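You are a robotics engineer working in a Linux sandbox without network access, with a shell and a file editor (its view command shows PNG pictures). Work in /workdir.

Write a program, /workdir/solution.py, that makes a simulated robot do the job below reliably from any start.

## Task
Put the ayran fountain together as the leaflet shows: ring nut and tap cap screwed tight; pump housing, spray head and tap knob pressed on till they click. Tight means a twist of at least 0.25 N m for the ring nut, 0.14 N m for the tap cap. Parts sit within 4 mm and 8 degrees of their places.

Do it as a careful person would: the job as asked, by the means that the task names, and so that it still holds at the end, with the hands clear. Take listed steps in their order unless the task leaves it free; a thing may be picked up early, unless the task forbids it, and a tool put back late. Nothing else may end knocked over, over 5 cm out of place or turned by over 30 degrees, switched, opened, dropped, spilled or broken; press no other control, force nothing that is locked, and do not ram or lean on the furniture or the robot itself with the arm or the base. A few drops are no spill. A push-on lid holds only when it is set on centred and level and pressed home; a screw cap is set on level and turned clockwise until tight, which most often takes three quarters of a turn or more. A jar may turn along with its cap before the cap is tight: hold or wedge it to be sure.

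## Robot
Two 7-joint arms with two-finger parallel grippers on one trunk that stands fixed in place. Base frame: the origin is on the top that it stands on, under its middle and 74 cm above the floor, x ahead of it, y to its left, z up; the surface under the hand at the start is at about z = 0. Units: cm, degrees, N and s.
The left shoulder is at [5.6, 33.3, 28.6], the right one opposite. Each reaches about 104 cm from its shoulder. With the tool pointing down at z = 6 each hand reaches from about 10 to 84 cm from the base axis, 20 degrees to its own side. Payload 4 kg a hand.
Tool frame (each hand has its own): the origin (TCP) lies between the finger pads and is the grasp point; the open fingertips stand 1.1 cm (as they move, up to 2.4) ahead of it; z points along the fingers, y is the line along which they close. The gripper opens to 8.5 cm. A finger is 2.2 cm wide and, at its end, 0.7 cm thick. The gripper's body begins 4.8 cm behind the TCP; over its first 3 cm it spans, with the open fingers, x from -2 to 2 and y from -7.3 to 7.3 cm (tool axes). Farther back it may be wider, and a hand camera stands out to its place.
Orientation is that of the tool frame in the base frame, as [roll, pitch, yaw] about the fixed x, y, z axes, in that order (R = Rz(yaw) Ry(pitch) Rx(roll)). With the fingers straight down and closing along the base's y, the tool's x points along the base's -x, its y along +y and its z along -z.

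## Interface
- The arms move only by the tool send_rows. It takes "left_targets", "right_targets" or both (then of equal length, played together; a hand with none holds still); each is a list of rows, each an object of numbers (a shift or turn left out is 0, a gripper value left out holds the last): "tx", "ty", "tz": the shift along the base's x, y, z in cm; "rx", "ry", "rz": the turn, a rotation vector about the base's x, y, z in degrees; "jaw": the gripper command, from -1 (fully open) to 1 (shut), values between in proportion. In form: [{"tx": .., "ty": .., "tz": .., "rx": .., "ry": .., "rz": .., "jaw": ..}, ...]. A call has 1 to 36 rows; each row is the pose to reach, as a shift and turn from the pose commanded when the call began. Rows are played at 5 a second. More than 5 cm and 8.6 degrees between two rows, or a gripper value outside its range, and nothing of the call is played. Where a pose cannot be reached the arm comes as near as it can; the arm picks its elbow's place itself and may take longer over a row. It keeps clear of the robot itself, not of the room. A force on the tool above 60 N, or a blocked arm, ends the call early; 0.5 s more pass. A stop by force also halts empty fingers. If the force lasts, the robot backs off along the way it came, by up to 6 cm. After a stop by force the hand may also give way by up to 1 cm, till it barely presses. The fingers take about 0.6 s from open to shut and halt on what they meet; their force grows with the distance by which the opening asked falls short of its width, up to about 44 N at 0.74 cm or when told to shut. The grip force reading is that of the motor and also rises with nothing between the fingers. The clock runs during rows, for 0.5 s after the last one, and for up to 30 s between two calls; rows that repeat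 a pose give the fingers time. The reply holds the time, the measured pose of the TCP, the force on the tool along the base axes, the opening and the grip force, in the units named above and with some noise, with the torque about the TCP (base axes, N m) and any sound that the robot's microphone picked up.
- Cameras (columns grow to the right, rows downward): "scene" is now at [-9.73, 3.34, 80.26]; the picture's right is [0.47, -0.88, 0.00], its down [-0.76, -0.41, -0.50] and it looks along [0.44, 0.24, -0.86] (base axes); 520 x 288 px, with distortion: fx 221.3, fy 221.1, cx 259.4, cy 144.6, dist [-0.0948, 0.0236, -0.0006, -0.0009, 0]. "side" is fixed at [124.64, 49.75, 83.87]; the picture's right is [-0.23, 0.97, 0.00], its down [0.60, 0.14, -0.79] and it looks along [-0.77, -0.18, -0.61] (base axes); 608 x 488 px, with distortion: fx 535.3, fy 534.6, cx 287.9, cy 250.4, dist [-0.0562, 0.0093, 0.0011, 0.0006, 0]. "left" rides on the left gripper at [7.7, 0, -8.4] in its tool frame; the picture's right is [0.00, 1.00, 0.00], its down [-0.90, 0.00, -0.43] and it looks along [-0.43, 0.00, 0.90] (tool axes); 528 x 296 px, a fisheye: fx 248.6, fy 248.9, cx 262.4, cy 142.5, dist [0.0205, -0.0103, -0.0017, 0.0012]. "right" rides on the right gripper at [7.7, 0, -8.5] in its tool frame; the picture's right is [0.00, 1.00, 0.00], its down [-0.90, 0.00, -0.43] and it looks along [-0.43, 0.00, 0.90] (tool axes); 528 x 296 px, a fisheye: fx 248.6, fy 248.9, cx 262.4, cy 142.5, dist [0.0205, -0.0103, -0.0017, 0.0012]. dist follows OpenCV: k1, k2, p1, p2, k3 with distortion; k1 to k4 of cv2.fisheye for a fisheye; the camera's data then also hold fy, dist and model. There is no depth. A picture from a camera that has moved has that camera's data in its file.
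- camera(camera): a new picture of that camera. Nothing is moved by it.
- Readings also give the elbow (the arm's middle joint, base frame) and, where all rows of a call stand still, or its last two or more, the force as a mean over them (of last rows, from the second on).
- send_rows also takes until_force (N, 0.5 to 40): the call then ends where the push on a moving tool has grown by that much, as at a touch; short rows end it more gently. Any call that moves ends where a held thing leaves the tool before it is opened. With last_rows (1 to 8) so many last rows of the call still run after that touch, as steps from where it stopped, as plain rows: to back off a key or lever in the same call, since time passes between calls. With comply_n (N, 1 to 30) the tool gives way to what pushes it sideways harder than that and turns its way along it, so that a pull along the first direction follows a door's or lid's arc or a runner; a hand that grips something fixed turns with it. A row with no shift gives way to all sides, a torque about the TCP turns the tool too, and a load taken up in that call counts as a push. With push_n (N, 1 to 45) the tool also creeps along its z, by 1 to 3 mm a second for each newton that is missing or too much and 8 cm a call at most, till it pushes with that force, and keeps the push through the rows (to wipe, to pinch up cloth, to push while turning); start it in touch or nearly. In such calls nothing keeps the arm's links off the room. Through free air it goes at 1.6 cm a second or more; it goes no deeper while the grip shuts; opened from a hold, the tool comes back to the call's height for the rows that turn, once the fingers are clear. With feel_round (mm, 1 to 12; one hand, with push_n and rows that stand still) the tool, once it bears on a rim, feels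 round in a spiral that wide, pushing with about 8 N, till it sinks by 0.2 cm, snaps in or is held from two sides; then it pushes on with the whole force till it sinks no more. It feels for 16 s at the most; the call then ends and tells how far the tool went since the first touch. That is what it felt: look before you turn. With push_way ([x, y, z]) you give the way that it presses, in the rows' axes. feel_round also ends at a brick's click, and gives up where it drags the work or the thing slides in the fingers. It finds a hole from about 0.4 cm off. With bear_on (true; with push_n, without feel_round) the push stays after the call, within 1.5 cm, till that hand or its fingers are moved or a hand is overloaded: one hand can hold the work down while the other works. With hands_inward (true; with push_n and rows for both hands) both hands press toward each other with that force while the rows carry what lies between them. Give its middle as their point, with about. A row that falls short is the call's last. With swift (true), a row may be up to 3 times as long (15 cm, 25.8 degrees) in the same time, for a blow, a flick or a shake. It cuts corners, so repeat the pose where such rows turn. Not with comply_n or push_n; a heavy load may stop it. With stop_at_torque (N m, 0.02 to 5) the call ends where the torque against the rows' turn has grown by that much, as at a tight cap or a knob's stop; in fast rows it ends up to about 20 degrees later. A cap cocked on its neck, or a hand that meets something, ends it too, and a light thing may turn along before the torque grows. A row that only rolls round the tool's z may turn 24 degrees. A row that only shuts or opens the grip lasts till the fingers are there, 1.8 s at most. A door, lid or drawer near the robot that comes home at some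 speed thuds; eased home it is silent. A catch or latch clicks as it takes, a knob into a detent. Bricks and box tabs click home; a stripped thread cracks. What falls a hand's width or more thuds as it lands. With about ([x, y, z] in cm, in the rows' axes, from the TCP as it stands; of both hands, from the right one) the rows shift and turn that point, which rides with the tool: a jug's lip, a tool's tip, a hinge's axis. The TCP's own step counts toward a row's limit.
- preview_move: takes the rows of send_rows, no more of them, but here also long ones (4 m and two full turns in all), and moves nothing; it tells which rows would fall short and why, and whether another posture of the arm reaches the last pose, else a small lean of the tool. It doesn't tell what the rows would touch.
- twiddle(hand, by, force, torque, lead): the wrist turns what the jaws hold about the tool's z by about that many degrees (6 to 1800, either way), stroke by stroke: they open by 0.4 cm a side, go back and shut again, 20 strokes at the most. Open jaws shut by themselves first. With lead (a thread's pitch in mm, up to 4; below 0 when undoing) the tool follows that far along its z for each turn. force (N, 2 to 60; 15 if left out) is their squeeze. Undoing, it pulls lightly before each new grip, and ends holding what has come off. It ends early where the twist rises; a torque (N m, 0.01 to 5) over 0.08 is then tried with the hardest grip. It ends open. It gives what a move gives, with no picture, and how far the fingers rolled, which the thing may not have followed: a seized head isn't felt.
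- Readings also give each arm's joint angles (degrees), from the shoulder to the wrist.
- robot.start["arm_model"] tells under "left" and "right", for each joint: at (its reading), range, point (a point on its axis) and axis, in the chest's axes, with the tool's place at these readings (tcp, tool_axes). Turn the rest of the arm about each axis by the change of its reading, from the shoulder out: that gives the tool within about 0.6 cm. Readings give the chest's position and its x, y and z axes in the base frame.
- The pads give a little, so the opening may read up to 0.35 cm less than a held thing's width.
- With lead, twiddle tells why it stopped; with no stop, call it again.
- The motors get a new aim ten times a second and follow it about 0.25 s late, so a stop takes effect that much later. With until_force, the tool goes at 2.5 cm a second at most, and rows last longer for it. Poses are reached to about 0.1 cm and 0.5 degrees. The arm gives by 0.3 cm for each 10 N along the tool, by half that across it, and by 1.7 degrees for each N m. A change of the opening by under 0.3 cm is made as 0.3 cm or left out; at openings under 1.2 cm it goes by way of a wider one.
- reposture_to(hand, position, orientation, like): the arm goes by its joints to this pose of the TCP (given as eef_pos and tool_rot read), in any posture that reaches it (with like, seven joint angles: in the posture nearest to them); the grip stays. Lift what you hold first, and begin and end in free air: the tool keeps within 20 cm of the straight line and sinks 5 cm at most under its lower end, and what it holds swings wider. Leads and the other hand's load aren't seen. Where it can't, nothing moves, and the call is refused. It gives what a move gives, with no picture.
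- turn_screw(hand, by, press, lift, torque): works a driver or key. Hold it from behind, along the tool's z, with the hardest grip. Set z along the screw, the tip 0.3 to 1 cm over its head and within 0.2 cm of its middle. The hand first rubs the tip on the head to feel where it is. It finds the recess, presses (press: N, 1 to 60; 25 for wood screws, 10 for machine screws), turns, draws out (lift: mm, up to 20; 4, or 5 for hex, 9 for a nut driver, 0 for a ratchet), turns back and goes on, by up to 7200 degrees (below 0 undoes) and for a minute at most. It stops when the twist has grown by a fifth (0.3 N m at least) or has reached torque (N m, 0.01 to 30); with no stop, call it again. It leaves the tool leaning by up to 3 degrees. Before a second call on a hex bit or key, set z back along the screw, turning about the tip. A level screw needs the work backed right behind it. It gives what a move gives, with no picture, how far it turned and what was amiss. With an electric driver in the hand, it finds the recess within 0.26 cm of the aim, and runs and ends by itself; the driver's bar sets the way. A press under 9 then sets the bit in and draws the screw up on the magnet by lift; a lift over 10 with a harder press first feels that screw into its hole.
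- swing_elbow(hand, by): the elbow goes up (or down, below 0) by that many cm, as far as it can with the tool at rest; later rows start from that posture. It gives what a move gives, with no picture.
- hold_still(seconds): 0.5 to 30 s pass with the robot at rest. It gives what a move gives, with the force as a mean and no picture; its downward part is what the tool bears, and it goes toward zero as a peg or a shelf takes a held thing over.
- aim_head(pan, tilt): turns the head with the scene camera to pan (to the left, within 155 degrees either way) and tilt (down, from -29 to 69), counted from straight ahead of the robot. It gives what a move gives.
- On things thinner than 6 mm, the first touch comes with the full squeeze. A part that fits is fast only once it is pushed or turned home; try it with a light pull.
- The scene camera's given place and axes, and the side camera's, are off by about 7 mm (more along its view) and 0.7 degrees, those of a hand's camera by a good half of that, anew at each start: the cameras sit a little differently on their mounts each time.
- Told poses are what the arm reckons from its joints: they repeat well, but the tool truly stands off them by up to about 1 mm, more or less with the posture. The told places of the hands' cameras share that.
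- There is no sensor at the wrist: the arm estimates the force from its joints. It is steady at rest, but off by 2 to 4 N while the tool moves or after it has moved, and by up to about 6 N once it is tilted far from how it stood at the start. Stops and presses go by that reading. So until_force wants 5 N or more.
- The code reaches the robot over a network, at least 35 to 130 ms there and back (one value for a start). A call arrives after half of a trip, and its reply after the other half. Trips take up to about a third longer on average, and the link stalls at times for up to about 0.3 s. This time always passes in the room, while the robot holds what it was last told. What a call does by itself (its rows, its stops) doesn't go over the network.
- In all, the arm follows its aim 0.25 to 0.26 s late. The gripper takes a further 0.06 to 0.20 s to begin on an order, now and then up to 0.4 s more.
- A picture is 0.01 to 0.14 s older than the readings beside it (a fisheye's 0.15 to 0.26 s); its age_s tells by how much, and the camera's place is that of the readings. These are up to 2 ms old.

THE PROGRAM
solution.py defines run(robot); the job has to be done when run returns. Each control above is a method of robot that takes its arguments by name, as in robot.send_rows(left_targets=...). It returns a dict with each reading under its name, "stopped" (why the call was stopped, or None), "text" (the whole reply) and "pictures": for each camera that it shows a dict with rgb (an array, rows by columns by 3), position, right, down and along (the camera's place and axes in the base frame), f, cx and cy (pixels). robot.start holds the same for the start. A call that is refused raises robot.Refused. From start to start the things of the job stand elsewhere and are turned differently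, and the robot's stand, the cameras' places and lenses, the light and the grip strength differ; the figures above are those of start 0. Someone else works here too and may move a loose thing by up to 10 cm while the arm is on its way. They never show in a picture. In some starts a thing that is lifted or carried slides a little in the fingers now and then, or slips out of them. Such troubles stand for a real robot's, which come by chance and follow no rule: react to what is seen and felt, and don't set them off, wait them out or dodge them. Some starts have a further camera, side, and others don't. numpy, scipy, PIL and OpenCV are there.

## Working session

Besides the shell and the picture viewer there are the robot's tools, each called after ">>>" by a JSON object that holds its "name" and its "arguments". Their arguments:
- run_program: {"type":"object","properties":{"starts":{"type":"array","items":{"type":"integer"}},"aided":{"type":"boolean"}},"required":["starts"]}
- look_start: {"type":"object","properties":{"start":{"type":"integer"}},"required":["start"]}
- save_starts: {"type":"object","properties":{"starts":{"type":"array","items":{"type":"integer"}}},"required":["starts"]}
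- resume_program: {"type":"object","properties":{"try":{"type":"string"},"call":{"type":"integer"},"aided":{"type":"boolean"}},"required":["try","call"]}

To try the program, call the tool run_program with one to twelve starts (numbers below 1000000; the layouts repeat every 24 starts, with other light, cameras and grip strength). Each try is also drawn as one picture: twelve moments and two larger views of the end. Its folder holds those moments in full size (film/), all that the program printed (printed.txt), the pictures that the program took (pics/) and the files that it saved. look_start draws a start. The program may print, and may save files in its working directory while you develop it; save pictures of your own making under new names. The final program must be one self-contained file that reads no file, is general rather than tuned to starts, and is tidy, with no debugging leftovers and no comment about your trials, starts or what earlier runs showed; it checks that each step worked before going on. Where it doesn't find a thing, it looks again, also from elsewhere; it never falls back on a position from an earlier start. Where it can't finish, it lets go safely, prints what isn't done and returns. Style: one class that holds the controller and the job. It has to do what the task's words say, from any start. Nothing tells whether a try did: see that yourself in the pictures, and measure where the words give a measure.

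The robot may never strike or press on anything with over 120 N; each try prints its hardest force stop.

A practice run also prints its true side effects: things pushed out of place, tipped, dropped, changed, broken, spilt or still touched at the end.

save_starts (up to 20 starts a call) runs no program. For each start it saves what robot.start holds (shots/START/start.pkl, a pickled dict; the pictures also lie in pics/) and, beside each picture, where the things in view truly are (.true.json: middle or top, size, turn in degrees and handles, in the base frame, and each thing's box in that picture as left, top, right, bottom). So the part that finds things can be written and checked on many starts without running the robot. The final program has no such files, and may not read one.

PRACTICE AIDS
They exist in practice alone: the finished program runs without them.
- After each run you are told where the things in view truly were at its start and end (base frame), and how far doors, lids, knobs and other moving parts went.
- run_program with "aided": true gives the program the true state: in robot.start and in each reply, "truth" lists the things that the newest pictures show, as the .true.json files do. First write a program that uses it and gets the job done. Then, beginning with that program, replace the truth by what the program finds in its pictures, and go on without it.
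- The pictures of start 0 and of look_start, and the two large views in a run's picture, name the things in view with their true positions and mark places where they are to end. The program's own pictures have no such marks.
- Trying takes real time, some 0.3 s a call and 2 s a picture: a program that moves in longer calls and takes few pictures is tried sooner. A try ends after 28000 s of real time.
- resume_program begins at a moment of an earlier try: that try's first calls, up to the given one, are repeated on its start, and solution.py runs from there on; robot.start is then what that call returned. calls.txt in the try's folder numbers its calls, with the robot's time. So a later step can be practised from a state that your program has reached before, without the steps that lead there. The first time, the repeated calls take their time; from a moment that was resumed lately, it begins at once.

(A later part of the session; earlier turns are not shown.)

```bash
cd /workdir && sed -n 265,300p src/a_head.py; cat src/d_find.py
```

```text
    frame = pose(pitch=tilt) @ pose(yaw=90)
    return pose((-middle_of(name, frame)[0], 0, -into_base(frame, skin(name))[:, 2].min())) @ frame


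def rests_of(name):
    """The tilts at which a thing can rest on the table by itself."""
    return FALLS[name].rests if name in FALLS else (0,)


def tilt_of(frame):
    return np.degrees(np.arccos(np.clip(frame[2, 2], -1, 1)))


def top_of(name, frame):
    return into_base(frame, skin(name))[:, 2].max()


def apart(frame, other):
    return np.linalg.norm((frame - other)[:3, 3])


def middle_of(name, frame):
    return into_base(frame, top_of(name, np.eye(4)) / 2 * UP)


def eased(name, frame):
    """A leaning thing's pose once it is turned a little more upright about the highest point of its foot."""
    foot = into_base(frame, skin(name)[skin(name)[:, 2] == 0])
    hinge = pose(foot[foot[:, 2].argmax()], np.degrees(np.arctan2(frame[1, 2], frame[0, 2])))
    return hinge @ pose(pitch=-min(tilt_of(frame), 16)) @ np.linalg.inv(hinge) @ frame


def alike(name, frame, other):
    """Whether two poses of a thing are much the same, apart from a turn about its own z."""
    return np.linalg.norm(middle_of(name, frame) - middle_of(name, other)) < 0.45 and frame[:3, 2] @ other[:3, 2] > np.cos(np.radians(6))

    # ------------------------------------------------------------------ finding things

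    def learn_table_colour(self, views):
        points = TABLE[40:-50:5, 45:-55:5]
        lights = np.vstack([sample(view.light, pixels)[sample(view.free, pixels) > 0.9]
                            for view in views for pixels in [self.project(view, points)]])
        self.table = np.median(lights, 0)

    def likeness(self, view, colour):
        """How much each pixel looks like a colour, from 0 to 1."""
        light = view.light - self.table
        value, red, yellow = light.max(2), light[..., 0] - light[..., 1], light[..., 1] - light[..., 2]
        chroma = np.hypot(red, yellow)
        if colour in HUES:
            hue, leeway = HUES[colour]
            off = abs((np.degrees(np.arctan2(yellow, red)) - hue + 180) % 360 - 180)
            return ramp(chroma, 0.15, 0.33) * ramp(off, leeway + 6, leeway)
        if colour == 'striped':
            busy = cv2.blur(np.sqrt(view.slopes[..., 0] + view.slopes[..., 2]), (3, 3))
            return ramp(chroma, 0.3, 0.15) * ramp(cv2.morphologyEx(busy, cv2.MORPH_OPEN, np.ones((9, 9))), 0.012, 0.04)
        if colour == 'shiny':
            disc = cv2.getStructuringElement(cv2.MORPH_ELLIPSE, (int(2.8 * view.focal[0] / self.eye(view)[2]) | 1,) * 2)
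            bright, warm = (cv2.morphologyEx(image, cv2.MORPH_TOPHAT, disc) for image in (light.mean(2), cv2.blur(red + yellow, (3, 3))))
            return ramp(chroma, 0.35, 0.2) * np.maximum(ramp(bright, 0.05, 0.3), ramp(warm, 0.04, 0.16))
        return ramp(chroma, 0.35, 0.2) * (ramp(value, 0.2, 0.55) if colour == 'white' else ramp(value, 0.15, -0.6))

    def ground(self, points):
        """Where things let go at these points come down: on the table, on the fountain's top or in the basin."""
        radius, level = DECKS[self.landmark()]
        on_deck = np.linalg.norm((points - self.things['fountain'][:3, 3])[..., :2], axis=-1, keepdims=True) < radius
        return points * [1, 1, 0] + on_deck * level * UP

    def spots(self, name, views, lost):
        """Places at a thing's level that have its colour and size, the likeliest first, with their scores."""
        blot = BLOTS[name]
        places = self.ground(TABLE) if lost and name in FALLS else TABLE + (STEPS[name].home if name in self.placed else 0) * UP
        reach = int((blot.outer + 1.2) / CELL)
        radius = CELL * np.hypot(*np.mgrid[-reach:reach + 1, -reach:reach + 1])
        inside = (radius >= blot.hole) & (radius <= blot.inner)
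        around = (radius < blot.hole - 0.4) | ((radius >= blot.outer) & (radius <= blot.outer + 1.2))
        total, weight = 0.0, 0.0
        for view in views:
            points = places + blot.height * UP
            pixels, rays = self.project(view, points), self.eye(view) - points
            free = sample(view.free, pixels)
            match = sample(self.likeness(view, blot.colour), pixels) * free
            (seen_in, seen_around), (hits_in, hits_around) = (
                [cv2.filter2D(image, -1, mask / mask.sum()) for mask in (inside, around)] for image in (free, match))
            worth = (seen_in > 0.6) * (seen_around > 0.3) * (rays[..., 2] / np.linalg.norm(rays, axis=-1)) ** 6
            total += worth * (hits_in / (seen_in + 0.02) - hits_around / (seen_around + 0.02))
            weight += worth
        scores = total / (weight + 0.02)
        scores *= 0.2 + 0.8 * ramp(gap(LEAFLET, TABLE + [-self.hindmost, 0, 10]), -9, 0)  # the leaflet shows the same things
        peaks = np.argwhere((scores == cv2.dilate(scores, np.ones((9, 9)))) & (scores > 0.12))
        return sorted(((places[row, column], scores[row, column]) for row, column in peaks), key=lambda spot: -spot[1])

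    def best_views(self, name, frame, views, count):
        """The views that show most of a thing, and from near."""
        def worth(view):
            ray = self.eye(view) - frame[:3, 3]
            edges = outline(SHAPES[name], into_frame(frame, self.eye(view)), np.linalg.norm(ray) / 70)
            return len(self.edges_in(view, name, frame)[0]) / (len(edges) + 1) * (ray[2] / np.linalg.norm(ray)) ** 2
        rated = sorted(((worth(view), index) for index, view in enumerate(views)), reverse=True)
        return [views[index] for rating, index in rated[:count] if rating > 0.2]

    def match(self, name, frame, views, roam, solids=None):
        """How well a thing's edges lie on those in the views, if it may be off this pose by roam cm."""
        return sum(self.best_shift(view, pixels, normals, roam * view.focal[0] / np.linalg.norm(self.eye(view) - frame[:3, 3]))[1]
                   for view in views for _, pixels, normals in [self.edges_in(view, name, frame, solids)] if len(pixels)) / len(views)

    def lie(self, name, spot, views, tilts, loose=False):
        """The pose near a spot, at any turn and one of these tilts, that the views bear out best, and how well.

        With loose the thing may also be on top of another, or lean on it at about such a tilt.
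        """
        roam, column = 2.5 if name in RODS else 1.0, np.linspace(spot, spot + 4 * UP, 41)
        floors = [spot, *column[self.room(column, self.group(name)) < 0.01][-1:]] if loose else [spot]
        starts, fits = [], []
        for floor, tilt in product(floors, tilts):
            frames = pose(floor, np.arange(0, *(TURNS.get(name, (1, 1)) if tilt % 180 == 0 else (360, 20)))) @ resting(name, tilt)
            matches = np.array([self.match(name, frame, views[:2], roam) for frame in frames])
            peaks = np.flatnonzero(matches >= np.maximum(np.roll(matches, 1), np.roll(matches, -1)))
            peaks = peaks[np.argsort(-matches[peaks])[:4 if name == 'fountain' else 2]]
            starts += zip(matches[peaks], frames[peaks])
            fits += [self.refine(name, frame, views, roam, False) for frame in frames[peaks] if tilt in rests_of(name)]
        if loose and name not in RODS:
            level = [fit[1] for fit in fits]
            for _, start in sorted(starts, key=lambda start: -start[0])[:8]:
                evidence, frame, support = self.refine(name, start, views, roam, True)
                fits.append((evidence, next((other for other in level if alike(name, frame, other)), frame), support))
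        self.note('      lie', [(round(tilt_of(fit[1])), round(float(middle_of(name, fit[1])[2]), 1), round(float(fit[2]), 2), round(fit[0])) for fit in sorted(fits, key=lambda f: f[0])[:-5:-1]])
        return max(fits, key=lambda fit: fit[0])[1:]

    def refine(self, name, frame, views, roam, leaning):
        """Fits a pose to the views, on its level or leaning any way. Returns the evidence for it, the pose and its support."""
        def moved(x):
            middle = middle_of(name, frame)
            return pose(middle + [x[0], x[1], x[3] if leaning else 0], x[2], *x[4:]) @ pose(-middle) @ frame
        for shift in (roam + 0.5, 0.5, 0.3)[:2 + leaning]:
            x, support = self.fit(name, views, lambda x, view: (moved(x), self.mount), (2, 2, 10, 1, 10, 10)[:3 + 3 * leaning], shift)
            frame = moved(x)
        points, count = into_base(frame, skin(name)), sum(len(self.edges_in(view, name, frame)[0]) for view in views)
        afloat, sunk = min(self.room(points, self.group(name)).min(), points[:, 2].min()), -points[:, 2].min()
        doubt = 0.03 + 0.4 * max(afloat - 0.3, sunk - 0.2, 0) if leaning else 0
        return (support - doubt - 0.4) * count, frame, support * ramp(count, 0, 70)

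    def plausible(self, name, frame, views):
        """Whether a part in this pose is clear of the other things and has its own colour in the views."""
        points = into_base(frame, skin(name))
        tints = [sample(cv2.dilate(self.likeness(view, BLOTS[name].colour), np.ones((5, 5))), self.project(view, points)[None])[0]
                 [self.in_sight(view, name, points)] for view in views]
        return self.room(points, (name,)).min() > -0.5 and np.concatenate([*tints, [0]]).mean() > 0.4

    def breed(self, cost, rows, spread, steps):
        """The least cost, and its row, that comes of varying the best of these rows by ever smaller steps."""
        for step in steps:
            costs = cost(rows)
            best = rows[np.argsort(costs)[:10]]
            rows = np.vstack([best, np.resize(best, (250, len(spread))) + self.dice.normal(0, step, (250, len(spread))) * spread])
        return costs.min(), rows[0]

    def lay(self, name, spot, views):
        """The pose near a spot in which a rod, flat or leaning, best covers a gleam in the views, and how well it does."""
        length, rest, tilts = top_of(name, np.eye(4)), rests_of(name)[1], np.arange(50, 131)
        levels = [spot[2] + middle_of(name, resting(name, tilt))[2] for tilt in tilts]
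        along, aside = np.mgrid[-0.8:length + 1:0.3, -2:2.1:0.2]
        inside = np.any([(along > s.z0) & (along < s.z1) & (abs(aside) < s.r0 - 0.05) for s in SHAPES[name]], 0)
        near = cv2.dilate(inside.astype(np.uint8), np.ones((7, 7))) > 0
        along, aside, inside = along[near, None] - length / 2, aside[near, None], inside[near]
        gleams = [self.likeness(view, 'shiny') * view.free for view in views]

        def axis(rows, places):  # rows of [x, y, yaw, tilt]
            middles = np.c_[rows[:, :2], np.interp(rows[:, 3], tilts, levels)]
            return middles[:, None] + places * pose(yaw=rows[:, 2], pitch=rows[:, 3])[:, None, :3, 2]

        def cover(rows, view):
            points = axis(rows, along)
            across = np.cross(points[:, -1:] - points[:, :1], self.eye(view) - points[:, :1])
            return points + aside * across / np.linalg.norm(across, axis=-1, keepdims=True)

        def misfit(rows):
            rows[:, 3] = np.where(abs(rows[:, 3] - rest) < 2, rest, np.clip(rows[:, 3], tilts[0], tilts[-1]))
            weights = seen * np.where(inside, 1 / ((seen * inside).sum() + 30), -1 / ((seen * ~inside).sum() + 30))
            covered = sum(sample(gleam, self.project(view, cover(rows, view))) @ weight for view, gleam, weight in zip(views, gleams, weights))
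            room = self.room(axis(rows, np.linspace(-length / 2, length / 2, 9)[:, None]), (name,)).min(1)
            return 0.3 * ramp(room, 0.2, -0.3) + (rows[:, 3] != rest) * (0.02 + 0.2 * ramp(room, 1.3, 2.0)) - covered
        seen, spread, fits = np.ones((len(views), len(inside))), (1, 1, 8, 10), []
        rows = self.dice.normal([*spot[:2], 0, rest], [1.5, 1.5, 360, 10], (2500, 4))
        x, y, yaw, tilt = rough = self.breed(misfit, rows, spread, (0.8, 0.6, 0.4, 0.3))[1]
        seen = np.array([self.in_sight(view, name, cover(rough[None], view)[0]) for view in views])
        for rows in ([rough, (x, y, yaw, rest)], [(x, y, yaw + 180, 180 - tilt), (x, y, yaw + 180, rest)]):
            cost, row = self.breed(misfit, np.array(rows), spread, (0.4, 0.3, 0.2, 0.15, 0.1, 0.06, 0.04))
            frame = pose((*row[:2], spot[2]), row[2]) @ resting(name, round(row[3]))
            fits.append((self.match(name, frame, views, 0.5, SHAPES[name][:1]), cost, frame))
        self.note('      lie', [(round(tilt_of(fit[2])), round(angles(fit[2])[0]), round(float(-fit[1]), 3), round(float(fit[0]), 2)) for fit in fits])
        thick, cost, frame = max(fits, key=lambda fit: fit[0])  # its thick part tells its ends apart
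        return frame, ramp(thick, 0, 0.14) * ramp(cost, 0, -0.83)

    def search(self, name, views, last=None, tried=()):
        """The poses at which the views seem to show a thing, the likeliest first.

        A lost thing is likelier near the point where it was last, and may have fallen over or onto another.
        Places already tried are left out.
        """
        lost = last is not None
        skip = [*self.group(name), *(other for other in BLOTS if lost and BLOTS[other].colour != BLOTS[name].colour)]
        spots = [(score / (1 + np.linalg.norm((spot - last)[:2]) / 20) if lost else score, spot) for spot, score in self.spots(name, views, lost)
                 if self.room(spot + np.outer((0.5, 1.5, 5), UP), skip).min() > (0.2 if lost else 0.7 * BLOTS[name].inner)
                 and all(np.linalg.norm((spot - place)[:2]) > 1.5 for place in tried)]
        spots, found = sorted(spots, key=lambda entry: -entry[0])[:10 if lost else 16], []
        for (score, spot), (next_score, _) in zip(spots, [*spots[1:], (0.04 if lost else 0.12, None)]):
            shown = self.best_views(name, pose(spot), views, 3)
            if not shown:
                frame, support = None, 0.0
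            elif name in RODS:
                frame, support = self.lay(name, spot, shown)
            else:
                frame, support = self.lie(name, spot, shown, rests_of(name) if lost else (0,))
            self.note('   cand', name, spot[:2].round(1), round(score, 2), round(support, 2))
            if support > (0.2 if lost else 0.35):
                found = sorted([*found, (score * support, frame)], key=lambda entry: entry[0])
            while found and found[-1][0] > next_score:
                yield found.pop()[1]

    def room(self, points, skip=()):
        """The distance from points to the robot's stand or the nearest of the known things."""
        gaps = [gap(SHAPES[name], into_frame(frame, points)) for name, frame in self.things.items() if name not in skip]
        return np.min([gap(ROBOT, points), *gaps], 0)

    def landmark(self):
        """The thing that shows best where the fountain stands."""
        return 'basin' if 'basin' in self.placed else 'fountain'

    def group(self, name):
        """A thing and all that moves with it."""
        if name == self.landmark():
            return 'fountain', *self.placed
        return name, *(rod for rod in RODS if name == 'block' and rod in self.things and rod not in self.placed)

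    def enter(self, name, frame):
        """Notes where a thing is now, with all that moves with it."""
        shift = frame @ np.linalg.inv(self.things.setdefault(name, frame))
        self.things.update({other: shift @ self.things[other] for other in self.group(name)})

    def stock_block(self, views):
        """Places the riser and the piston, which is the white one, in the drying block's holes."""
        holes = self.things['block'] @ HOLES
        stems = holes[:, None, :3, 3] + np.outer(np.linspace(3, 7.5, 10), UP)
        whiteness = sum((sample(self.likeness(view, 'white'), pixels) * sample(view.free, pixels)).mean(1)
                        for view in self.best_views('block', self.things['block'], views, 4) for pixels in [self.project(view, stems)])
        self.note('   whiteness', whiteness)
        for name, hole in zip(RODS, holes[np.argsort(whiteness)]):
            if name not in self.placed:
                self.things[name] = hole

    def find(self, names, views):
        """Enters those of these things that the views show upright on the table, and returns the others."""
        missing = []
        for name in names:
            frame = self.things.get(name)
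            frame = frame if frame is None else self.sighted(name, frame, self.best_views(name, frame, views, 3))
            frame = next(self.search(name, views), None) if frame is None else frame
            if frame is None:
                missing.append(name)
                continue
            self.enter(name, frame)
            if name == 'block':
                self.stock_block(views)
        return missing

    def note(self, *words):
        pass
```

```bash
cd /workdir && cat src/e_motion.py src/g_run.py; cat dev/debug.py
```

```text
    # ------------------------------------------------------------------ moving

    def call(self, control, **arguments):
        reply = getattr(self.robot, control)(**arguments)
        self.now = {**self.now, **reply}
        self.heard += str(reply.get('heard', ''))
        if 'left the tool' in (reply['stopped'] or ''):
            raise RuntimeError('it slipped out of the fingers')
        return reply

    def hand(self, side='left'):
        return pose(self.now[f'{side}_eef_pos'], *self.now[f'{side}_tool_rot'][::-1]) @ pose(pitch=180)

    def here(self, side='left'):
        return stance(self.hand(side), side, self.now[f'{side}_joint angles'])

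    def look(self):
        picture = self.call('camera', camera='left')['pictures']['left']
        return self.view_of(picture, self.hand(), self.now['left_width'])

    @staticmethod
    def rows(start, frames, width=None):
        turns = Rotation.from_matrix(frames[:, :3, :3] @ start[:3, :3].T).as_rotvec(degrees=True)
        jaw = {} if width is None else {'jaw': 1 - 2 * width / WIDE}
        return [dict(zip(('tx', 'ty', 'tz', 'rx', 'ry', 'rz'), row), **jaw)
                for row in np.c_[frames[:, :3, 3] - start[:3, 3], turns].tolist()]

    def follow(self, frames, side='left', width=None, touch=None):
        """Takes a hand through poses. With touch (N) it stops at that push and returns True."""
        options, size = ({'until_force': touch}, 36) if touch else ({}, 20)
        frames = frames if touch else np.concatenate([frames, frames[[-1, -1]]])
        for piece in np.array_split(frames, -(-len(frames) // size)):
            stopped = self.call('send_rows', **{f'{side}_targets': self.rows(self.hand(side), piece, width)}, **options)['stopped']
            if stopped and touch:
                return True
            if stopped or apart(self.hand(side), piece[-1]) > 1.5:
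                raise RuntimeError(f'the {side} hand did not get where it was sent')
        return False

    def glide(self, goal, step=2.0, side='left', **options):
        """Moves a hand in a straight line, by step cm a row."""
        return self.follow(paced([[self.here(side), stance(goal, side)]], step), side, **options)

    def set_jaws(self, width, sides=('left',), by_way_of=()):
        rows = [{'jaw': float(np.clip(1 - 2 * opening / WIDE, -1, 1))} for opening in (*by_way_of, *[width] * 4)]
        self.call('send_rows', **{f'{side}_targets': rows for side in sides})

    def gaps(self, hands, spheres, skip=()):
        """For each pose of a hand, the distance from each of its spheres to what stands around."""
        points = spread_over(hands, spheres[:, :3])
        table = np.where(spheres[:, 3] > 0.5, points[..., 2], np.inf)  # fingertips and loads may come down to it
        return np.min([self.room(points, skip), gap(LEAFLET, points - [self.hindmost, 0, 0]), table], 0) - spheres[:, 3]

    @staticmethod
    def bulk(width, name=None, grasp=None):
        """The spheres that cover a hand and the part that it holds."""
        load = into_base(grasp, skin(name)) if name else np.empty((0, 3))
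        return np.vstack([hand_spheres(width), np.c_[load, np.zeros(len(load))]])

    def awkwardness(self, hands, spheres, side='left', skip=(), backs=(0, 3, 7, 12)):
        """How hard each pose is to come to along the hand's z, for what stands around and for the joints."""
        crowding = [np.exp(-self.gaps(hands @ pose(back * UP), spheres, skip) / 0.35).sum(1) for back in backs]
        return np.sum(crowding, 0) + strain(hands, side) + strain(hands @ pose(backs[-1] * UP), side) + (joints(hands, side)[:, 6] / 400) ** 2

    def travel(self, goal, side='left', width=None):
        """Takes a hand to a pose by the shortest way that keeps well clear of everything."""
        start, end = self.here(side), stance(goal, side)
        spheres = self.bulk(max(width or 0, self.now[f'{side}_width']), *(self.held.name, self.held.grasp) if self.held else ())
        far, ways = np.linalg.norm((end - start)[:2]) > 6, []
        for leave, arrive, bulge in product((0, 4, 9, 15, 22, 30), (0, 4, 9, 15, 22, 30), (0, 0.35)):
            middle = arc(backed(start, leave), backed(end, arrive), bulge, side)
            legs = [[start, middle[0]]] * (leave > 0) + [middle] + [[middle[-1], end]] * (arrive > 0)
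            lows = [into_base(pose(place[:3], *place[3:]), spheres[:, :3])[:, 2].min() for place in middle[[0, -1]]]
            hands = paced(legs, 1.5)
            ways.append((len(hands) + 3 * far * np.maximum(CLEAR - np.array(lows), 0).sum(), hands, legs))
        best, best_cost = None, np.inf
        for cost, hands, legs in sorted(ways, key=lambda way: way[0]):
            if cost >= best_cost:
                break
            cost += (100 * np.exp(-self.gaps(hands, spheres).min(1) / 0.6) + 5 * strain(hands, side)).sum()
            if cost < best_cost:
                best, best_cost = legs, cost
        self.note('travel', side, end.round(1), 'cost', round(best_cost), 'gap', self.gaps(paced(best, 1.5), spheres).min().round(1))
        tight = self.gaps(paced(best, 1.5), spheres).min() < 0
        if self.follow(paced(best, 3.0 if self.held else 4.5), side, width, touch=15 if tight else None):
            raise RuntimeError(f'the {side} hand met something on its way')
        if abs(self.now[f'{side}_joint angles'][2]) > 20 and self.gaps(goal[None], spheres).min() > 3:
            self.raise_elbow(goal, side)

    def raise_elbow(self, goal, side):
        """Brings the elbow, which drifts aside on long ways, back up."""
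        try:
            self.call('reposture_to', hand=side, position=goal[:3, 3].tolist(), like=joints(goal, side).tolist(),
                      orientation=angles(goal @ pose(pitch=180))[::-1].tolist())
        except self.robot.Refused:
            return
        self.glide(goal, side=side)

    def look_from(self, goal, width=None):
        self.travel(goal, width=width)
        return self.look()

    def tour(self, hands):
        """The views from those of these poses that the left hand can take with ease."""
        easy = self.awkwardness(np.array(hands), hand_spheres(WIDE), backs=(0,)) < 2
        return [self.look_from(hand, WIDE) for hand in np.array(hands)[easy]]

    def overlook(self, points):
        """The views from high over the table at these rows of [x, y, yaw]."""
        return self.tour([pose((x, y, 36), yaw) for x, y, yaw in points])


def run(robot):
    FountainJob(robot).run()


import pickle, time, traceback
np.set_printoptions(suppress=True, linewidth=200)
NAMES = {'fountain': 'ayran fountain', 'tray': 'drip tray', 'grid': 'drip grid', 'gasket': 'basin gasket', 'basin': 'copper basin', 'impeller': 'impeller', 'riser': 'riser tube', 'dish': 'froth dish', 'piston': 'tap piston', 'nut': 'ring nut', 'housing': 'pump housing', 'head': 'spray head', 'cap': 'tap cap', 'knob': 'tap knob', 'block': 'drying block'}


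LOG = open('log.txt', 'w', buffering=1)


def print(*a, **k):
    __import__('builtins').print(*a, file=LOG)


class Debug(FountainJob):
    def __init__(self, robot):
        super().__init__(robot)
        self.truth, self.count, self.calls, self.stage, self.inhand = {}, 0, 0, 'survey', None
        self.learn(robot.start)

    def learn(self, r):
        t = r.get('truth')
        for x in (t['things'] if isinstance(t, dict) else t or []):
            old = self.truth.get(x['name'])
            short = [k for k, v in NAMES.items() if v == x['name']]
            if old and short and np.linalg.norm(np.subtract(old['centre'], x['centre'])) > 0.4 and short[0] != self.stage:
                print(f'[{self.calls}] MOVED', x['name'], old['centre'], x['centre'], x['tilt'])
            self.truth[x['name']] = x

    def true(self, n):
        t = self.truth.get(NAMES[n])
        if t is None: return None
        f = t['yaw'] - 90
        return np.array([*t['centre'][:2], t['foot_top_z'][0]]) - heading(f) * {'fountain': 4.5, 'basin': 2.7}.get(n, 0), t['yaw'] - 90, t['tilt']

    def err(self, n, F):
        t = self.true(n)
        if t is None: return ''
        if tilt_of(F) > 10: return f"lying {tilt_of(F):.0f}/{t[2]} off {(middle_of(n, F) - t[0])[:2].round(2)}"
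        return f"err {(F[:3, 3] - t[0]).round(2)}" + (f" yaw {(angles(F)[0] - t[1] + 90) % 180 - 90:.1f}" if n in TURNS else '') + (f' tilt {t[2]}' if t[2] else '')

    def call(self, control, **a):
        self.calls += 1
        r = getattr(self.robot, control)(**a)
        self.learn(r)
        if (r['stopped'] and 'as much as was asked' not in r['stopped']) or r.get('heard'):
            print(f'[{self.calls}] {control} stopped:', r['stopped'], '| heard', r.get('heard'))
        for l in r['text'].split('\n'):
            if 'reach' in l or 'short' in l: print(f'[{self.calls}]   >', l)
        robot, self.robot = self.robot, SimpleNamespace(**{control: lambda **k: r})
        try: return super().call(control, **a)
        finally: self.robot = robot

    def view_of(self, picture, hand, width):
        self.count += 1
        p = dict(picture); p.update(tcp=self.now['left_eef_pos'], rpy=self.now['left_tool_rot'], width=width, q=self.now['left_joint angles'],
                                    truth=dict(self.truth), mount=self.mount, things=dict(self.things), held=self.held and (self.held.name, self.held.grasp, self.held.origin), placed=list(self.placed), table=self.table, homes=self.homes)
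        pickle.dump(p, open(f'p{self.count:03d}_{self.stage}.pkl', 'wb'))
        v = super().view_of(picture, hand, width); v.number = self.count
        return v

    def fit_part(self, name):
        if name in getattr(self, 'skip', ()): return
        self.stage = name
        print(f'[{self.calls}] ==== {name} t={self.now["clock"]}')
        return super().fit_part(name)

    def say(self, words):
        self.look()
        print(f'[{self.calls}] SAY', words, '| widths', self.now['left_width'], self.now['right_width'], 'hand', self.here().round(1), 'true', self.true(self.stage) if self.stage in NAMES else '')

    def find(self, names, views):
        r = super().find(names, views)
        for n in names:
            print(f'[{self.calls}] found', n, *((self.things[n][:2, 3].round(1), self.err(n, self.things[n])) if n in self.things else ('NOT',)))
        return r

    def note(self, what, *w):
        head = f'[{self.calls}] {what}'
        if what == 'calibrated': print(head, round(w[0], 2), self.err('fountain', self.things['fountain']), self.mount[:3, 3].round(2), angles(self.mount).round(2))
        elif what == 'sighted': print(head, w[0], f'p{self.count} sup {w[2]:.2f} shift', w[3], self.err(w[0], w[1]))
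        elif what in ('gripped', 'lifted', 'hover'):
            t = self.true(w[0])
            self.look(); t = self.true(w[0])
            belief = self.held.grasp[:3, 3].round(2) if self.held else ''
            print(head, w[0], f'p{self.count} w {self.now["left_width"]} stance', self.here().round(1), 'belief', belief, *(('true', into_frame(self.hand(), t[0]).round(2), 'tilt', t[2]) if t else ()),
                  *(('to seat', (t[0] - w[1][:3, 3]).round(2), 'to axis', (t[0] - self.true('fountain')[0])[:2].round(2)) if t and what == 'hover' else ()), 'F', self.now['left_contact_force'])
        elif what == 'inspected':
            t = self.truth.get(NAMES[w[0]]); print(head, w[0], f'p{self.count} support {w[2]:.2f} tilt {tilt_of(w[1]):.0f} at', (w[1][:3, 3] if tilt_of(w[1]) < 1 else middle_of(w[0], w[1]) * [1, 1, 0]).round(2), *(('true', t['centre'], t['tilt']) if t else ()))
        elif what == 'set': print(head, w[0], round(w[1], 2), 'true', self.true(w[0]))
        else: print(head, *w)


def run(robot):
    job = Debug(robot)
    if 'STATE' in globals():
        d = pickle.loads(STATE); job.things, job.mount, job.table, job.placed = d['things'], d['mount'], d['table'], d['placed']
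        job.hindmost = min(f[0, 3] for f in job.things.values()); job.survey = lambda: None; job.homes = d['homes']; job.unsure = True
        if d['held']: job.held = SimpleNamespace(name=d['held'][0], grip=GRIPS[d['held'][0]], grasp=d['held'][1], origin=d['held'][2], goals={'left': d['held'][2] @ np.linalg.inv(d['held'][1])})
        for n in list(STEPS):
            if n not in DO: job.skip = getattr(job, 'skip', ()) + (n,)
    try: job.run()
    except Exception:
        print(traceback.format_exc()[-700:]); job.look()
    print('END', job.now['clock'], job.calls, job.placed)
    f = job.true('fountain')
    if f:
        for n in STEPS:
            t = job.true(n)
            if t: print('  final', n, into_frame(pose(f[0], f[1]), t[0]).round(2), 'tilt', t[2], *((round(t[1] - f[1], 1),) if n in TURNS else ()))
```

```bash
cd /workdir && sed -n 1,290p src/f_job.py
```

```text
    # ------------------------------------------------------------------ getting the lie of the table

    def survey(self):
        """Finds the fountain, the camera's seat on the hand, and all the parts."""
        self.travel(pose(*PARKED), 'right')
        views, missing = [], [name for name in BLOTS if name not in RODS]
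        for points in SURVEYS:
            views += self.overlook(points)
            self.learn_table_colour(views)
            if 'fountain' in missing and not self.find(['fountain'], views):
                self.circle_fountain(views)
                missing.remove('fountain')
            missing = self.find(missing, views)
            if not missing:
                break
        if 'fountain' in missing:
            raise RuntimeError('the fountain is nowhere to be seen')
        self.homes = np.array([frame[:3, 3] for name, frame in self.things.items() if name not in RODS])

    def circle_fountain(self, views):
        around = ((1, 3, 26, -270), (9, 0, 28, -270), (5, -6, 25, -180), (2, 8, 33, -180), (9, -2, 27, -90), (1, -4, 29, -90))
        close = self.tour([pose(self.things['fountain'][:3, 3] + place[:3], place[3]) for place in around])
        views = close + self.best_views('fountain', self.things['fountain'], views, 2)
        self.calibrate(views)
        ways = [self.settle('fountain', self.things['fountain'] @ pose(yaw=yaw), close[::2]) for yaw in (0, 90, 180, 270)]
        self.things['fountain'] = max(ways, key=lambda way: way[1])[0]  # its plate is nearly square with its drum
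        support = self.calibrate(views)
        self.note('calibrated', support)
        if support < 0.55:
            self.mount = np.eye(4)
            raise RuntimeError('the fountain is not where it seemed to be')

    def find_again(self, name):
        """Looks for a thing that may have moved or fallen: first around where it was, then all over the table."""
        last, views, tried = self.ground(middle_of(name, self.things.get(name, self.things['fountain']))), [], []
        for points in ([(*(last + 6 * heading(yaw))[:2], yaw) for yaw in (-90, -270)], *SURVEYS):
            views += self.overlook(points)
            standing = [pose(last)] * (name in RODS)  # a standing rod hardly shows from high up
            at_block = 'block' in self.things and gap(SHAPES['block'], into_frame(self.things['block'], last)) < 2
            if standing and (at_block or tried) and not self.find(['block'], views):
                standing = [self.things[name]]
            for guess in chain(standing, islice(self.search(name, views, last, tried), 2)):
                if self.inspect(name, guess):
                    self.hindmost = min(self.hindmost, middle_of(name, self.things[name])[0] + 2)
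                    return
                tried.append(middle_of(name, guess))
        raise RuntimeError(f'the {name} is nowhere to be seen')

    def close_views(self, name):
        """Looks at a thing from up to three sides, from where least hides it."""
        frame, view, chosen = self.things[name], self.look(), []
        yaws, backs, heights = np.array(list(product(range(-330, -29, 30), (0, 6, 12), (8, 14, 22)))).T
        hands = pose((*middle_of(name, frame)[:2], top_of(name, frame)), yaws) @ pose(np.c_[-backs, 0 * backs, heights])
        outlooks = [SimpleNamespace(**{**vars(view), 'camera': hand @ np.linalg.inv(view.hand) @ view.camera}) for hand in hands]
        worths = np.array([self.in_sight(outlook, name, into_base(frame, skin(name)) + UP / 2).mean() for outlook in outlooks])
        worths -= (backs + heights + abs(yaws + 180) / 30) / 100 + self.awkwardness(hands, hand_spheres(WIDE), backs=(0,))
        while len(chosen) < 3 and worths.max() > 0:
            chosen.append(worths.argmax())
            worths -= ramp(abs((yaws - yaws[chosen[-1]] + 180) % 360 - 180), 90, 0)
        return [self.look_from(hands[index], WIDE) for index in sorted(chosen, reverse=True)]

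    def inspect(self, name, guess):
        """Looks closely at what may be a thing, tells whether it is that, and if so notes how it stands or lies."""
        before, rests = dict(self.things), rests_of(name)
        spot = guess[:3, 3] if tilt_of(guess) < 1 else self.ground(middle_of(name, guess))
        self.enter(name, guess)
        views = self.close_views(name)
        if len(views) < 2:
            frame, support = guess, 0.0
        elif name in RODS:
            frame, support = max(self.lie(name, spot, views, rests[::2], True), self.lay(name, self.ground(spot), views), key=lambda fit: fit[1])
        elif name in FALLS:
            frame, support = self.lie(name, spot, views, {*rests, *range(20, min(rests[-1] + 61, 180), 20)}, True)
            support *= self.plausible(name, frame, views)
        else:
            frame, support = self.lie(name, spot, views, rests)
        self.note('inspected', name, frame, support)
        self.enter(name, frame)
        if support < 0.56:
            self.things = before
        return support >= 0.56

    def fountain_stays(self, view):
        """Whether a view shows the fountain where it was, or too little of it to tell."""
        name = self.landmark()
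        if len(self.edges_in(view, name, self.things[name])[0]) < 60:
            return True
        seen = self.sighted(name, self.things[name], [view], roam=0.6)
        return seen is not None and apart(seen, self.things[name]) < 0.6

    def sighted(self, name, frame, views, solids=None, roam=1.0):
        """A thing's pose near the one expected, or None if the views don't show it there."""
        seen, support = self.settle(name, frame, views, roam, solids)
        self.note('sighted', name, seen, support, (seen - frame)[:2, 3].round(2))
        return seen if support > 0.4 else None

    # ------------------------------------------------------------------ taking a part and setting it on

    def seat(self, name):
        """Where a part is to stand, at the table's height."""
        frame = self.things[STEPS[name].onto] @ pose((AHEAD.get(name, 0), 0, 0))
        return pose(frame[:3, 3] * [1, 1, 0], angles(frame)[0])

    def found_on_seat(self, name):
        """Whether a part that slipped out of the fingers over its seat has landed there. Unless it is cocked it counts as set on."""
        expected = self.seat(name) @ pose(STEPS[name].rest * UP)
        if name not in self.things or np.linalg.norm((self.things[name] - expected)[:2, 3]) > 3:
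            return False
        self.things[name] = expected
        views = self.close_views(name)
        fits = [self.refine(name, expected, views, 0.5, leaning=True)[1:]]
        if name in ('gasket', 'nut'):  # a ring may hang steeply from the boss
            fits.append(self.lie(name, self.ground(expected[:3, 3]), views, (40, 60), loose=True))
        seen, support = max(fits, key=lambda fit: fit[1])
        self.note('on seat', name, (seen - expected)[:3, 3].round(2), round(tilt_of(seen)), round(support, 2))
        if support < 0.56 or not self.plausible(name, seen, views):
            return False
        if tilt_of(seen) < 7 and np.linalg.norm((middle_of(name, seen) - expected[:3, 3])[:2]) < 0.3:
            self.placed.append(name)
        else:
            self.things[name] = seen
        return True

    def plan(self, name):
        """The easiest way to hold a part: the hand's pose in the part's frame, and the part's turns at both ends."""
        grip, step = GRIPS[name], STEPS[name]
        turns = pose(yaw=np.arange(0, 360, 180 if name in TURNS else 15))
        spheres = np.vstack([hand_spheres(grip.opening), hand_spheres(grip.width)])
        plans, passed = [], (name, step.onto) if step.onto in RODS else (name,)
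        for lean, way in product({0, grip.lean / 2, -grip.lean / 2, grip.lean, -grip.lean}, (1, -1) if grip.aside else (0,)):
            height = grip.height + FINGER / 2 * abs(np.sin(np.radians(lean)))
            hold = pose((0, way * grip.aside, height), pitch=lean) @ pose(tip_reach(grip.width) * UP)
            take = self.awkwardness(self.things[name] @ turns @ hold, spheres, skip=(name,))
            put = self.awkwardness(self.seat(name) @ pose(step.rest * UP) @ turns @ hold, spheres, skip=passed)
            plans.append((take.min() + put.min() + abs(lean) * (0.3 if grip.height < 0.5 else 0.03), hold, turns[take.argmin()], turns[put.argmin()]))
        best = min(plans, key=lambda plan: plan[0])
        self.note('plan', name, np.round([plan[0] for plan in plans], 1), angles(best[1]).round())
        return best[1:]

    def take(self, name):
        """Picks a part up, and returns the turn with which it is to be set on."""
        grip = GRIPS[name]
        top = top_of(name, np.eye(4))
        for _ in range(4):
            self.set_right(name)
            hold, turn, final_turn = self.plan(name)
            if self.awkwardness((self.things[name] @ turn @ hold)[None], hand_spheres(grip.opening), skip=(name,)) > 25 and self.nudge(name):
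                self.find_again(name)
                continue
            expected = self.things[name] @ turn
            view = self.look_from(expected @ hold @ pose((max(top + 2.5, 6.5 - expected[2, 3]) - grip.height) * UP), grip.opening)
            seen = self.sighted(name, expected, [view])
            if seen is None:
                self.find_again(name)
                continue
            self.things[name] = seen
            if apart(seen, expected) < 0.6:
                self.glide(seen @ hold @ pose((top - grip.height + 1.0) * UP))
                self.pick(name, grip, hold)
                return final_turn
        raise RuntimeError('it would not stay in sight')

    def pick(self, name, grip, hold):
        """Takes the open hand to this pose in a part's frame, grips the part and lifts it."""
        self.close_on(name, grip, {'left': self.things[name] @ hold})
        cocked = 1 < tilt_of(self.held.origin) < 60  # pulled straight up it would jam
        if (cocked and self.carry(eased(name, self.load()), 0.2, touch=15)) or self.carry(pose(3 * UP) @ self.load(), 1.0, touch=15):
            self.let_go(self.load())
            raise RuntimeError('it is stuck')
        self.note('lifted', name)
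        self.glide(self.hand() @ pose(5 * UP))

    def close_on(self, name, grip, goals):
        """Lowers open hands round a part, sees that it is still there, and grips it."""
        origin = self.things[name]
        for side, goal in goals.items():
            if self.glide(goal, 0.5, side, touch=8):
                raise RuntimeError('the fingers met something on their way to it')
            self.glide(goal, side=side)
        seen = self.sighted(name, origin, [self.look()]) if tilt_of(origin) < 1 else origin
        if seen is None or apart(seen, origin) > 0.6:
            raise RuntimeError('it is not between the fingers')
        self.set_jaws(0, goals, by_way_of=np.linspace(grip.opening, grip.width - 0.3, 5)[1:] if grip.width > 1.2 else ())
        if not all(self.grips(grip, side) for side in goals):
            raise RuntimeError('the fingers did not close on it')
        del self.things[name]
        self.heard = ''
        self.held = SimpleNamespace(name=name, grip=grip, origin=origin, goals=goals, grasp=np.linalg.inv(self.hand()) @ origin)
        self.note('gripped', name)

    def grips(self, grip, side):
        """Whether a hand's opening is that of this grip."""
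        return max(grip.width - 0.7, 0.15) < self.now[f'{side}_width'] < grip.width + 0.3

    def load(self):
        return self.hand() @ self.held.grasp

    def carry(self, goal, step=2.0, touch=None):
        """Takes the held part to a pose in a straight line. With touch (N) it stops at that push."""
        if len(self.held.goals) == 1:
            return self.glide(goal @ np.linalg.inv(self.held.grasp), step, touch=touch)
        frames = paced([[np.r_[frame[:3, 3], angles(frame)] for frame in (self.load(), goal)]], step)
        for piece in np.array_split(frames, -(-len(frames) // 34)):
            rows = self.rows(self.load(), piece if touch else np.concatenate([piece, piece[[-1, -1]]]))
            if self.call('send_rows', left_targets=rows, right_targets=rows, about=(self.load() - self.hand('right'))[:3, 3].tolist(),
                         **({'until_force': touch} if touch else {}))['stopped']:
                if not touch:
                    raise RuntimeError('the hands did not get where they were sent')
                return True
        return False

    def hover(self, goal):
        """Brings the held part from above to a pose in free air."""
        if len(self.held.goals) == 1:
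            self.travel(goal @ np.linalg.inv(self.held.grasp) @ pose(3 * UP))
        else:
            for frame in (self.load(), goal):
                self.carry(pose((STEPS['basin'].entry + 2 - frame[2, 3]) * UP) @ frame)
        self.carry(goal)
        self.note('hover', self.held.name, goal)

    def line_up(self, view):
        """Takes from one view of the held part over the fountain how the two stand to each other."""
        load = self.load()

        def placing(x, view=None):
            return pose(x[:3]) @ load @ pose((0, 0, 0), 0, *x[3:]), self.mount
        x, support = self.fit(self.held.name, [view], placing, (1, 1, 1, 10, 10), roam=0.6)
        fountain = self.sighted('fountain', self.things['fountain'], [view], roam=0.4)
        self.note('line up', x.round(2), round(support, 2))
        if fountain is None or support < 0.5:
            raise RuntimeError('it is not over its seat')
        self.held.grasp = np.linalg.inv(self.hand()) @ placing(x)[0]
        self.things['fountain'][:3, 3] = fountain[:3, 3]

    def lower(self, goal, leeway=0.3):
        """Lowers the held part till it bears, feels round or pushes if that is too soon, and tells whether it got to the goal."""
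        self.carry(pose(-0.4 * UP) @ goal, 0.2, touch=7)
        both = len(self.held.goals) == 2
        if self.load()[2, 3] > goal[2, 3] + leeway:
            self.note('feel', self.held.name, self.load()[2, 3])
            if not both and self.call('send_rows', left_targets=[{}] * 2, push_n=9, feel_round=6, push_way=[0, 0, -1])['stopped']:
                leeway = 1.0  # it is in, and may have slid in the fingers
            self.carry(pose((goal[2, 3] - 0.4 - self.load()[2, 3]) * UP) @ self.load(), 0.2, touch=18 if both else 7)
        self.note('set', self.held.name, self.load()[2, 3])
        return self.load()[2, 3] < goal[2, 3] + leeway

    def put(self, name, turn):
        """Sees that the fountain is still in its place, sets the held part on its seat and lets go of it."""
        step = STEPS[name]
        above, low = turn @ pose((step.entry + 1.5) * UP), step.entry < CLEAR
        self.hover(self.seat(name) @ (pose((3, 0, CLEAR)) @ turn if low else above))
        view = self.look()
        if name != 'basin' and not self.fountain_stays(view):
            raise RuntimeError('the fountain has been moved')
        if low:
            self.hover(self.seat(name) @ above)
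        if name == 'gasket':
            self.line_up(view)
            self.carry(self.seat(name) @ above)
            self.note('hover', name, self.seat(name) @ above)
        seat = self.seat(name) @ turn
        if not self.lower(seat @ pose(step.rest * UP), 1.0 if name in GUIDED else 0.3):
            self.carry(self.seat(name) @ above, 1.0)
            raise RuntimeError('it would not go on')
        if name == 'piston':
            self.carry(pose((step.home - 0.3 - self.load()[2, 3]) * UP) @ self.load(), 0.3, touch=32)
        self.placed.append(name)
        self.let_go(seat @ pose(min(self.load()[2, 3], step.rest) * UP))

    def let_go(self, place):
        held, self.things[self.held.name], self.held = self.held, place, None
        self.open_and_rise(held.grip.width + 1.0, held.goals)

    def open_and_rise(self, width, sides):
        self.set_jaws(width, sides)
        for side in sides:
            self.glide(self.hand(side) @ pose(5 * UP), 1.0, side, touch=15)
        if 'right' in sides:
            self.travel(pose(*PARKED), 'right')

    # ------------------------------------------------------------------ a part that has fallen over

    def free_places(self, name, tilt):
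        """Poses at which there is room to set a part down at this tilt."""
        places = np.array([pose(point, yaw) for point in self.homes for yaw in range(0, 360, 30)]) @ resting(name, tilt)
        rooms = self.room(spread_over(places, skin(name)), (name,)).min(1)
        return places[rooms >= min(4 if name in RODS else 1.5, rooms.max())]
```

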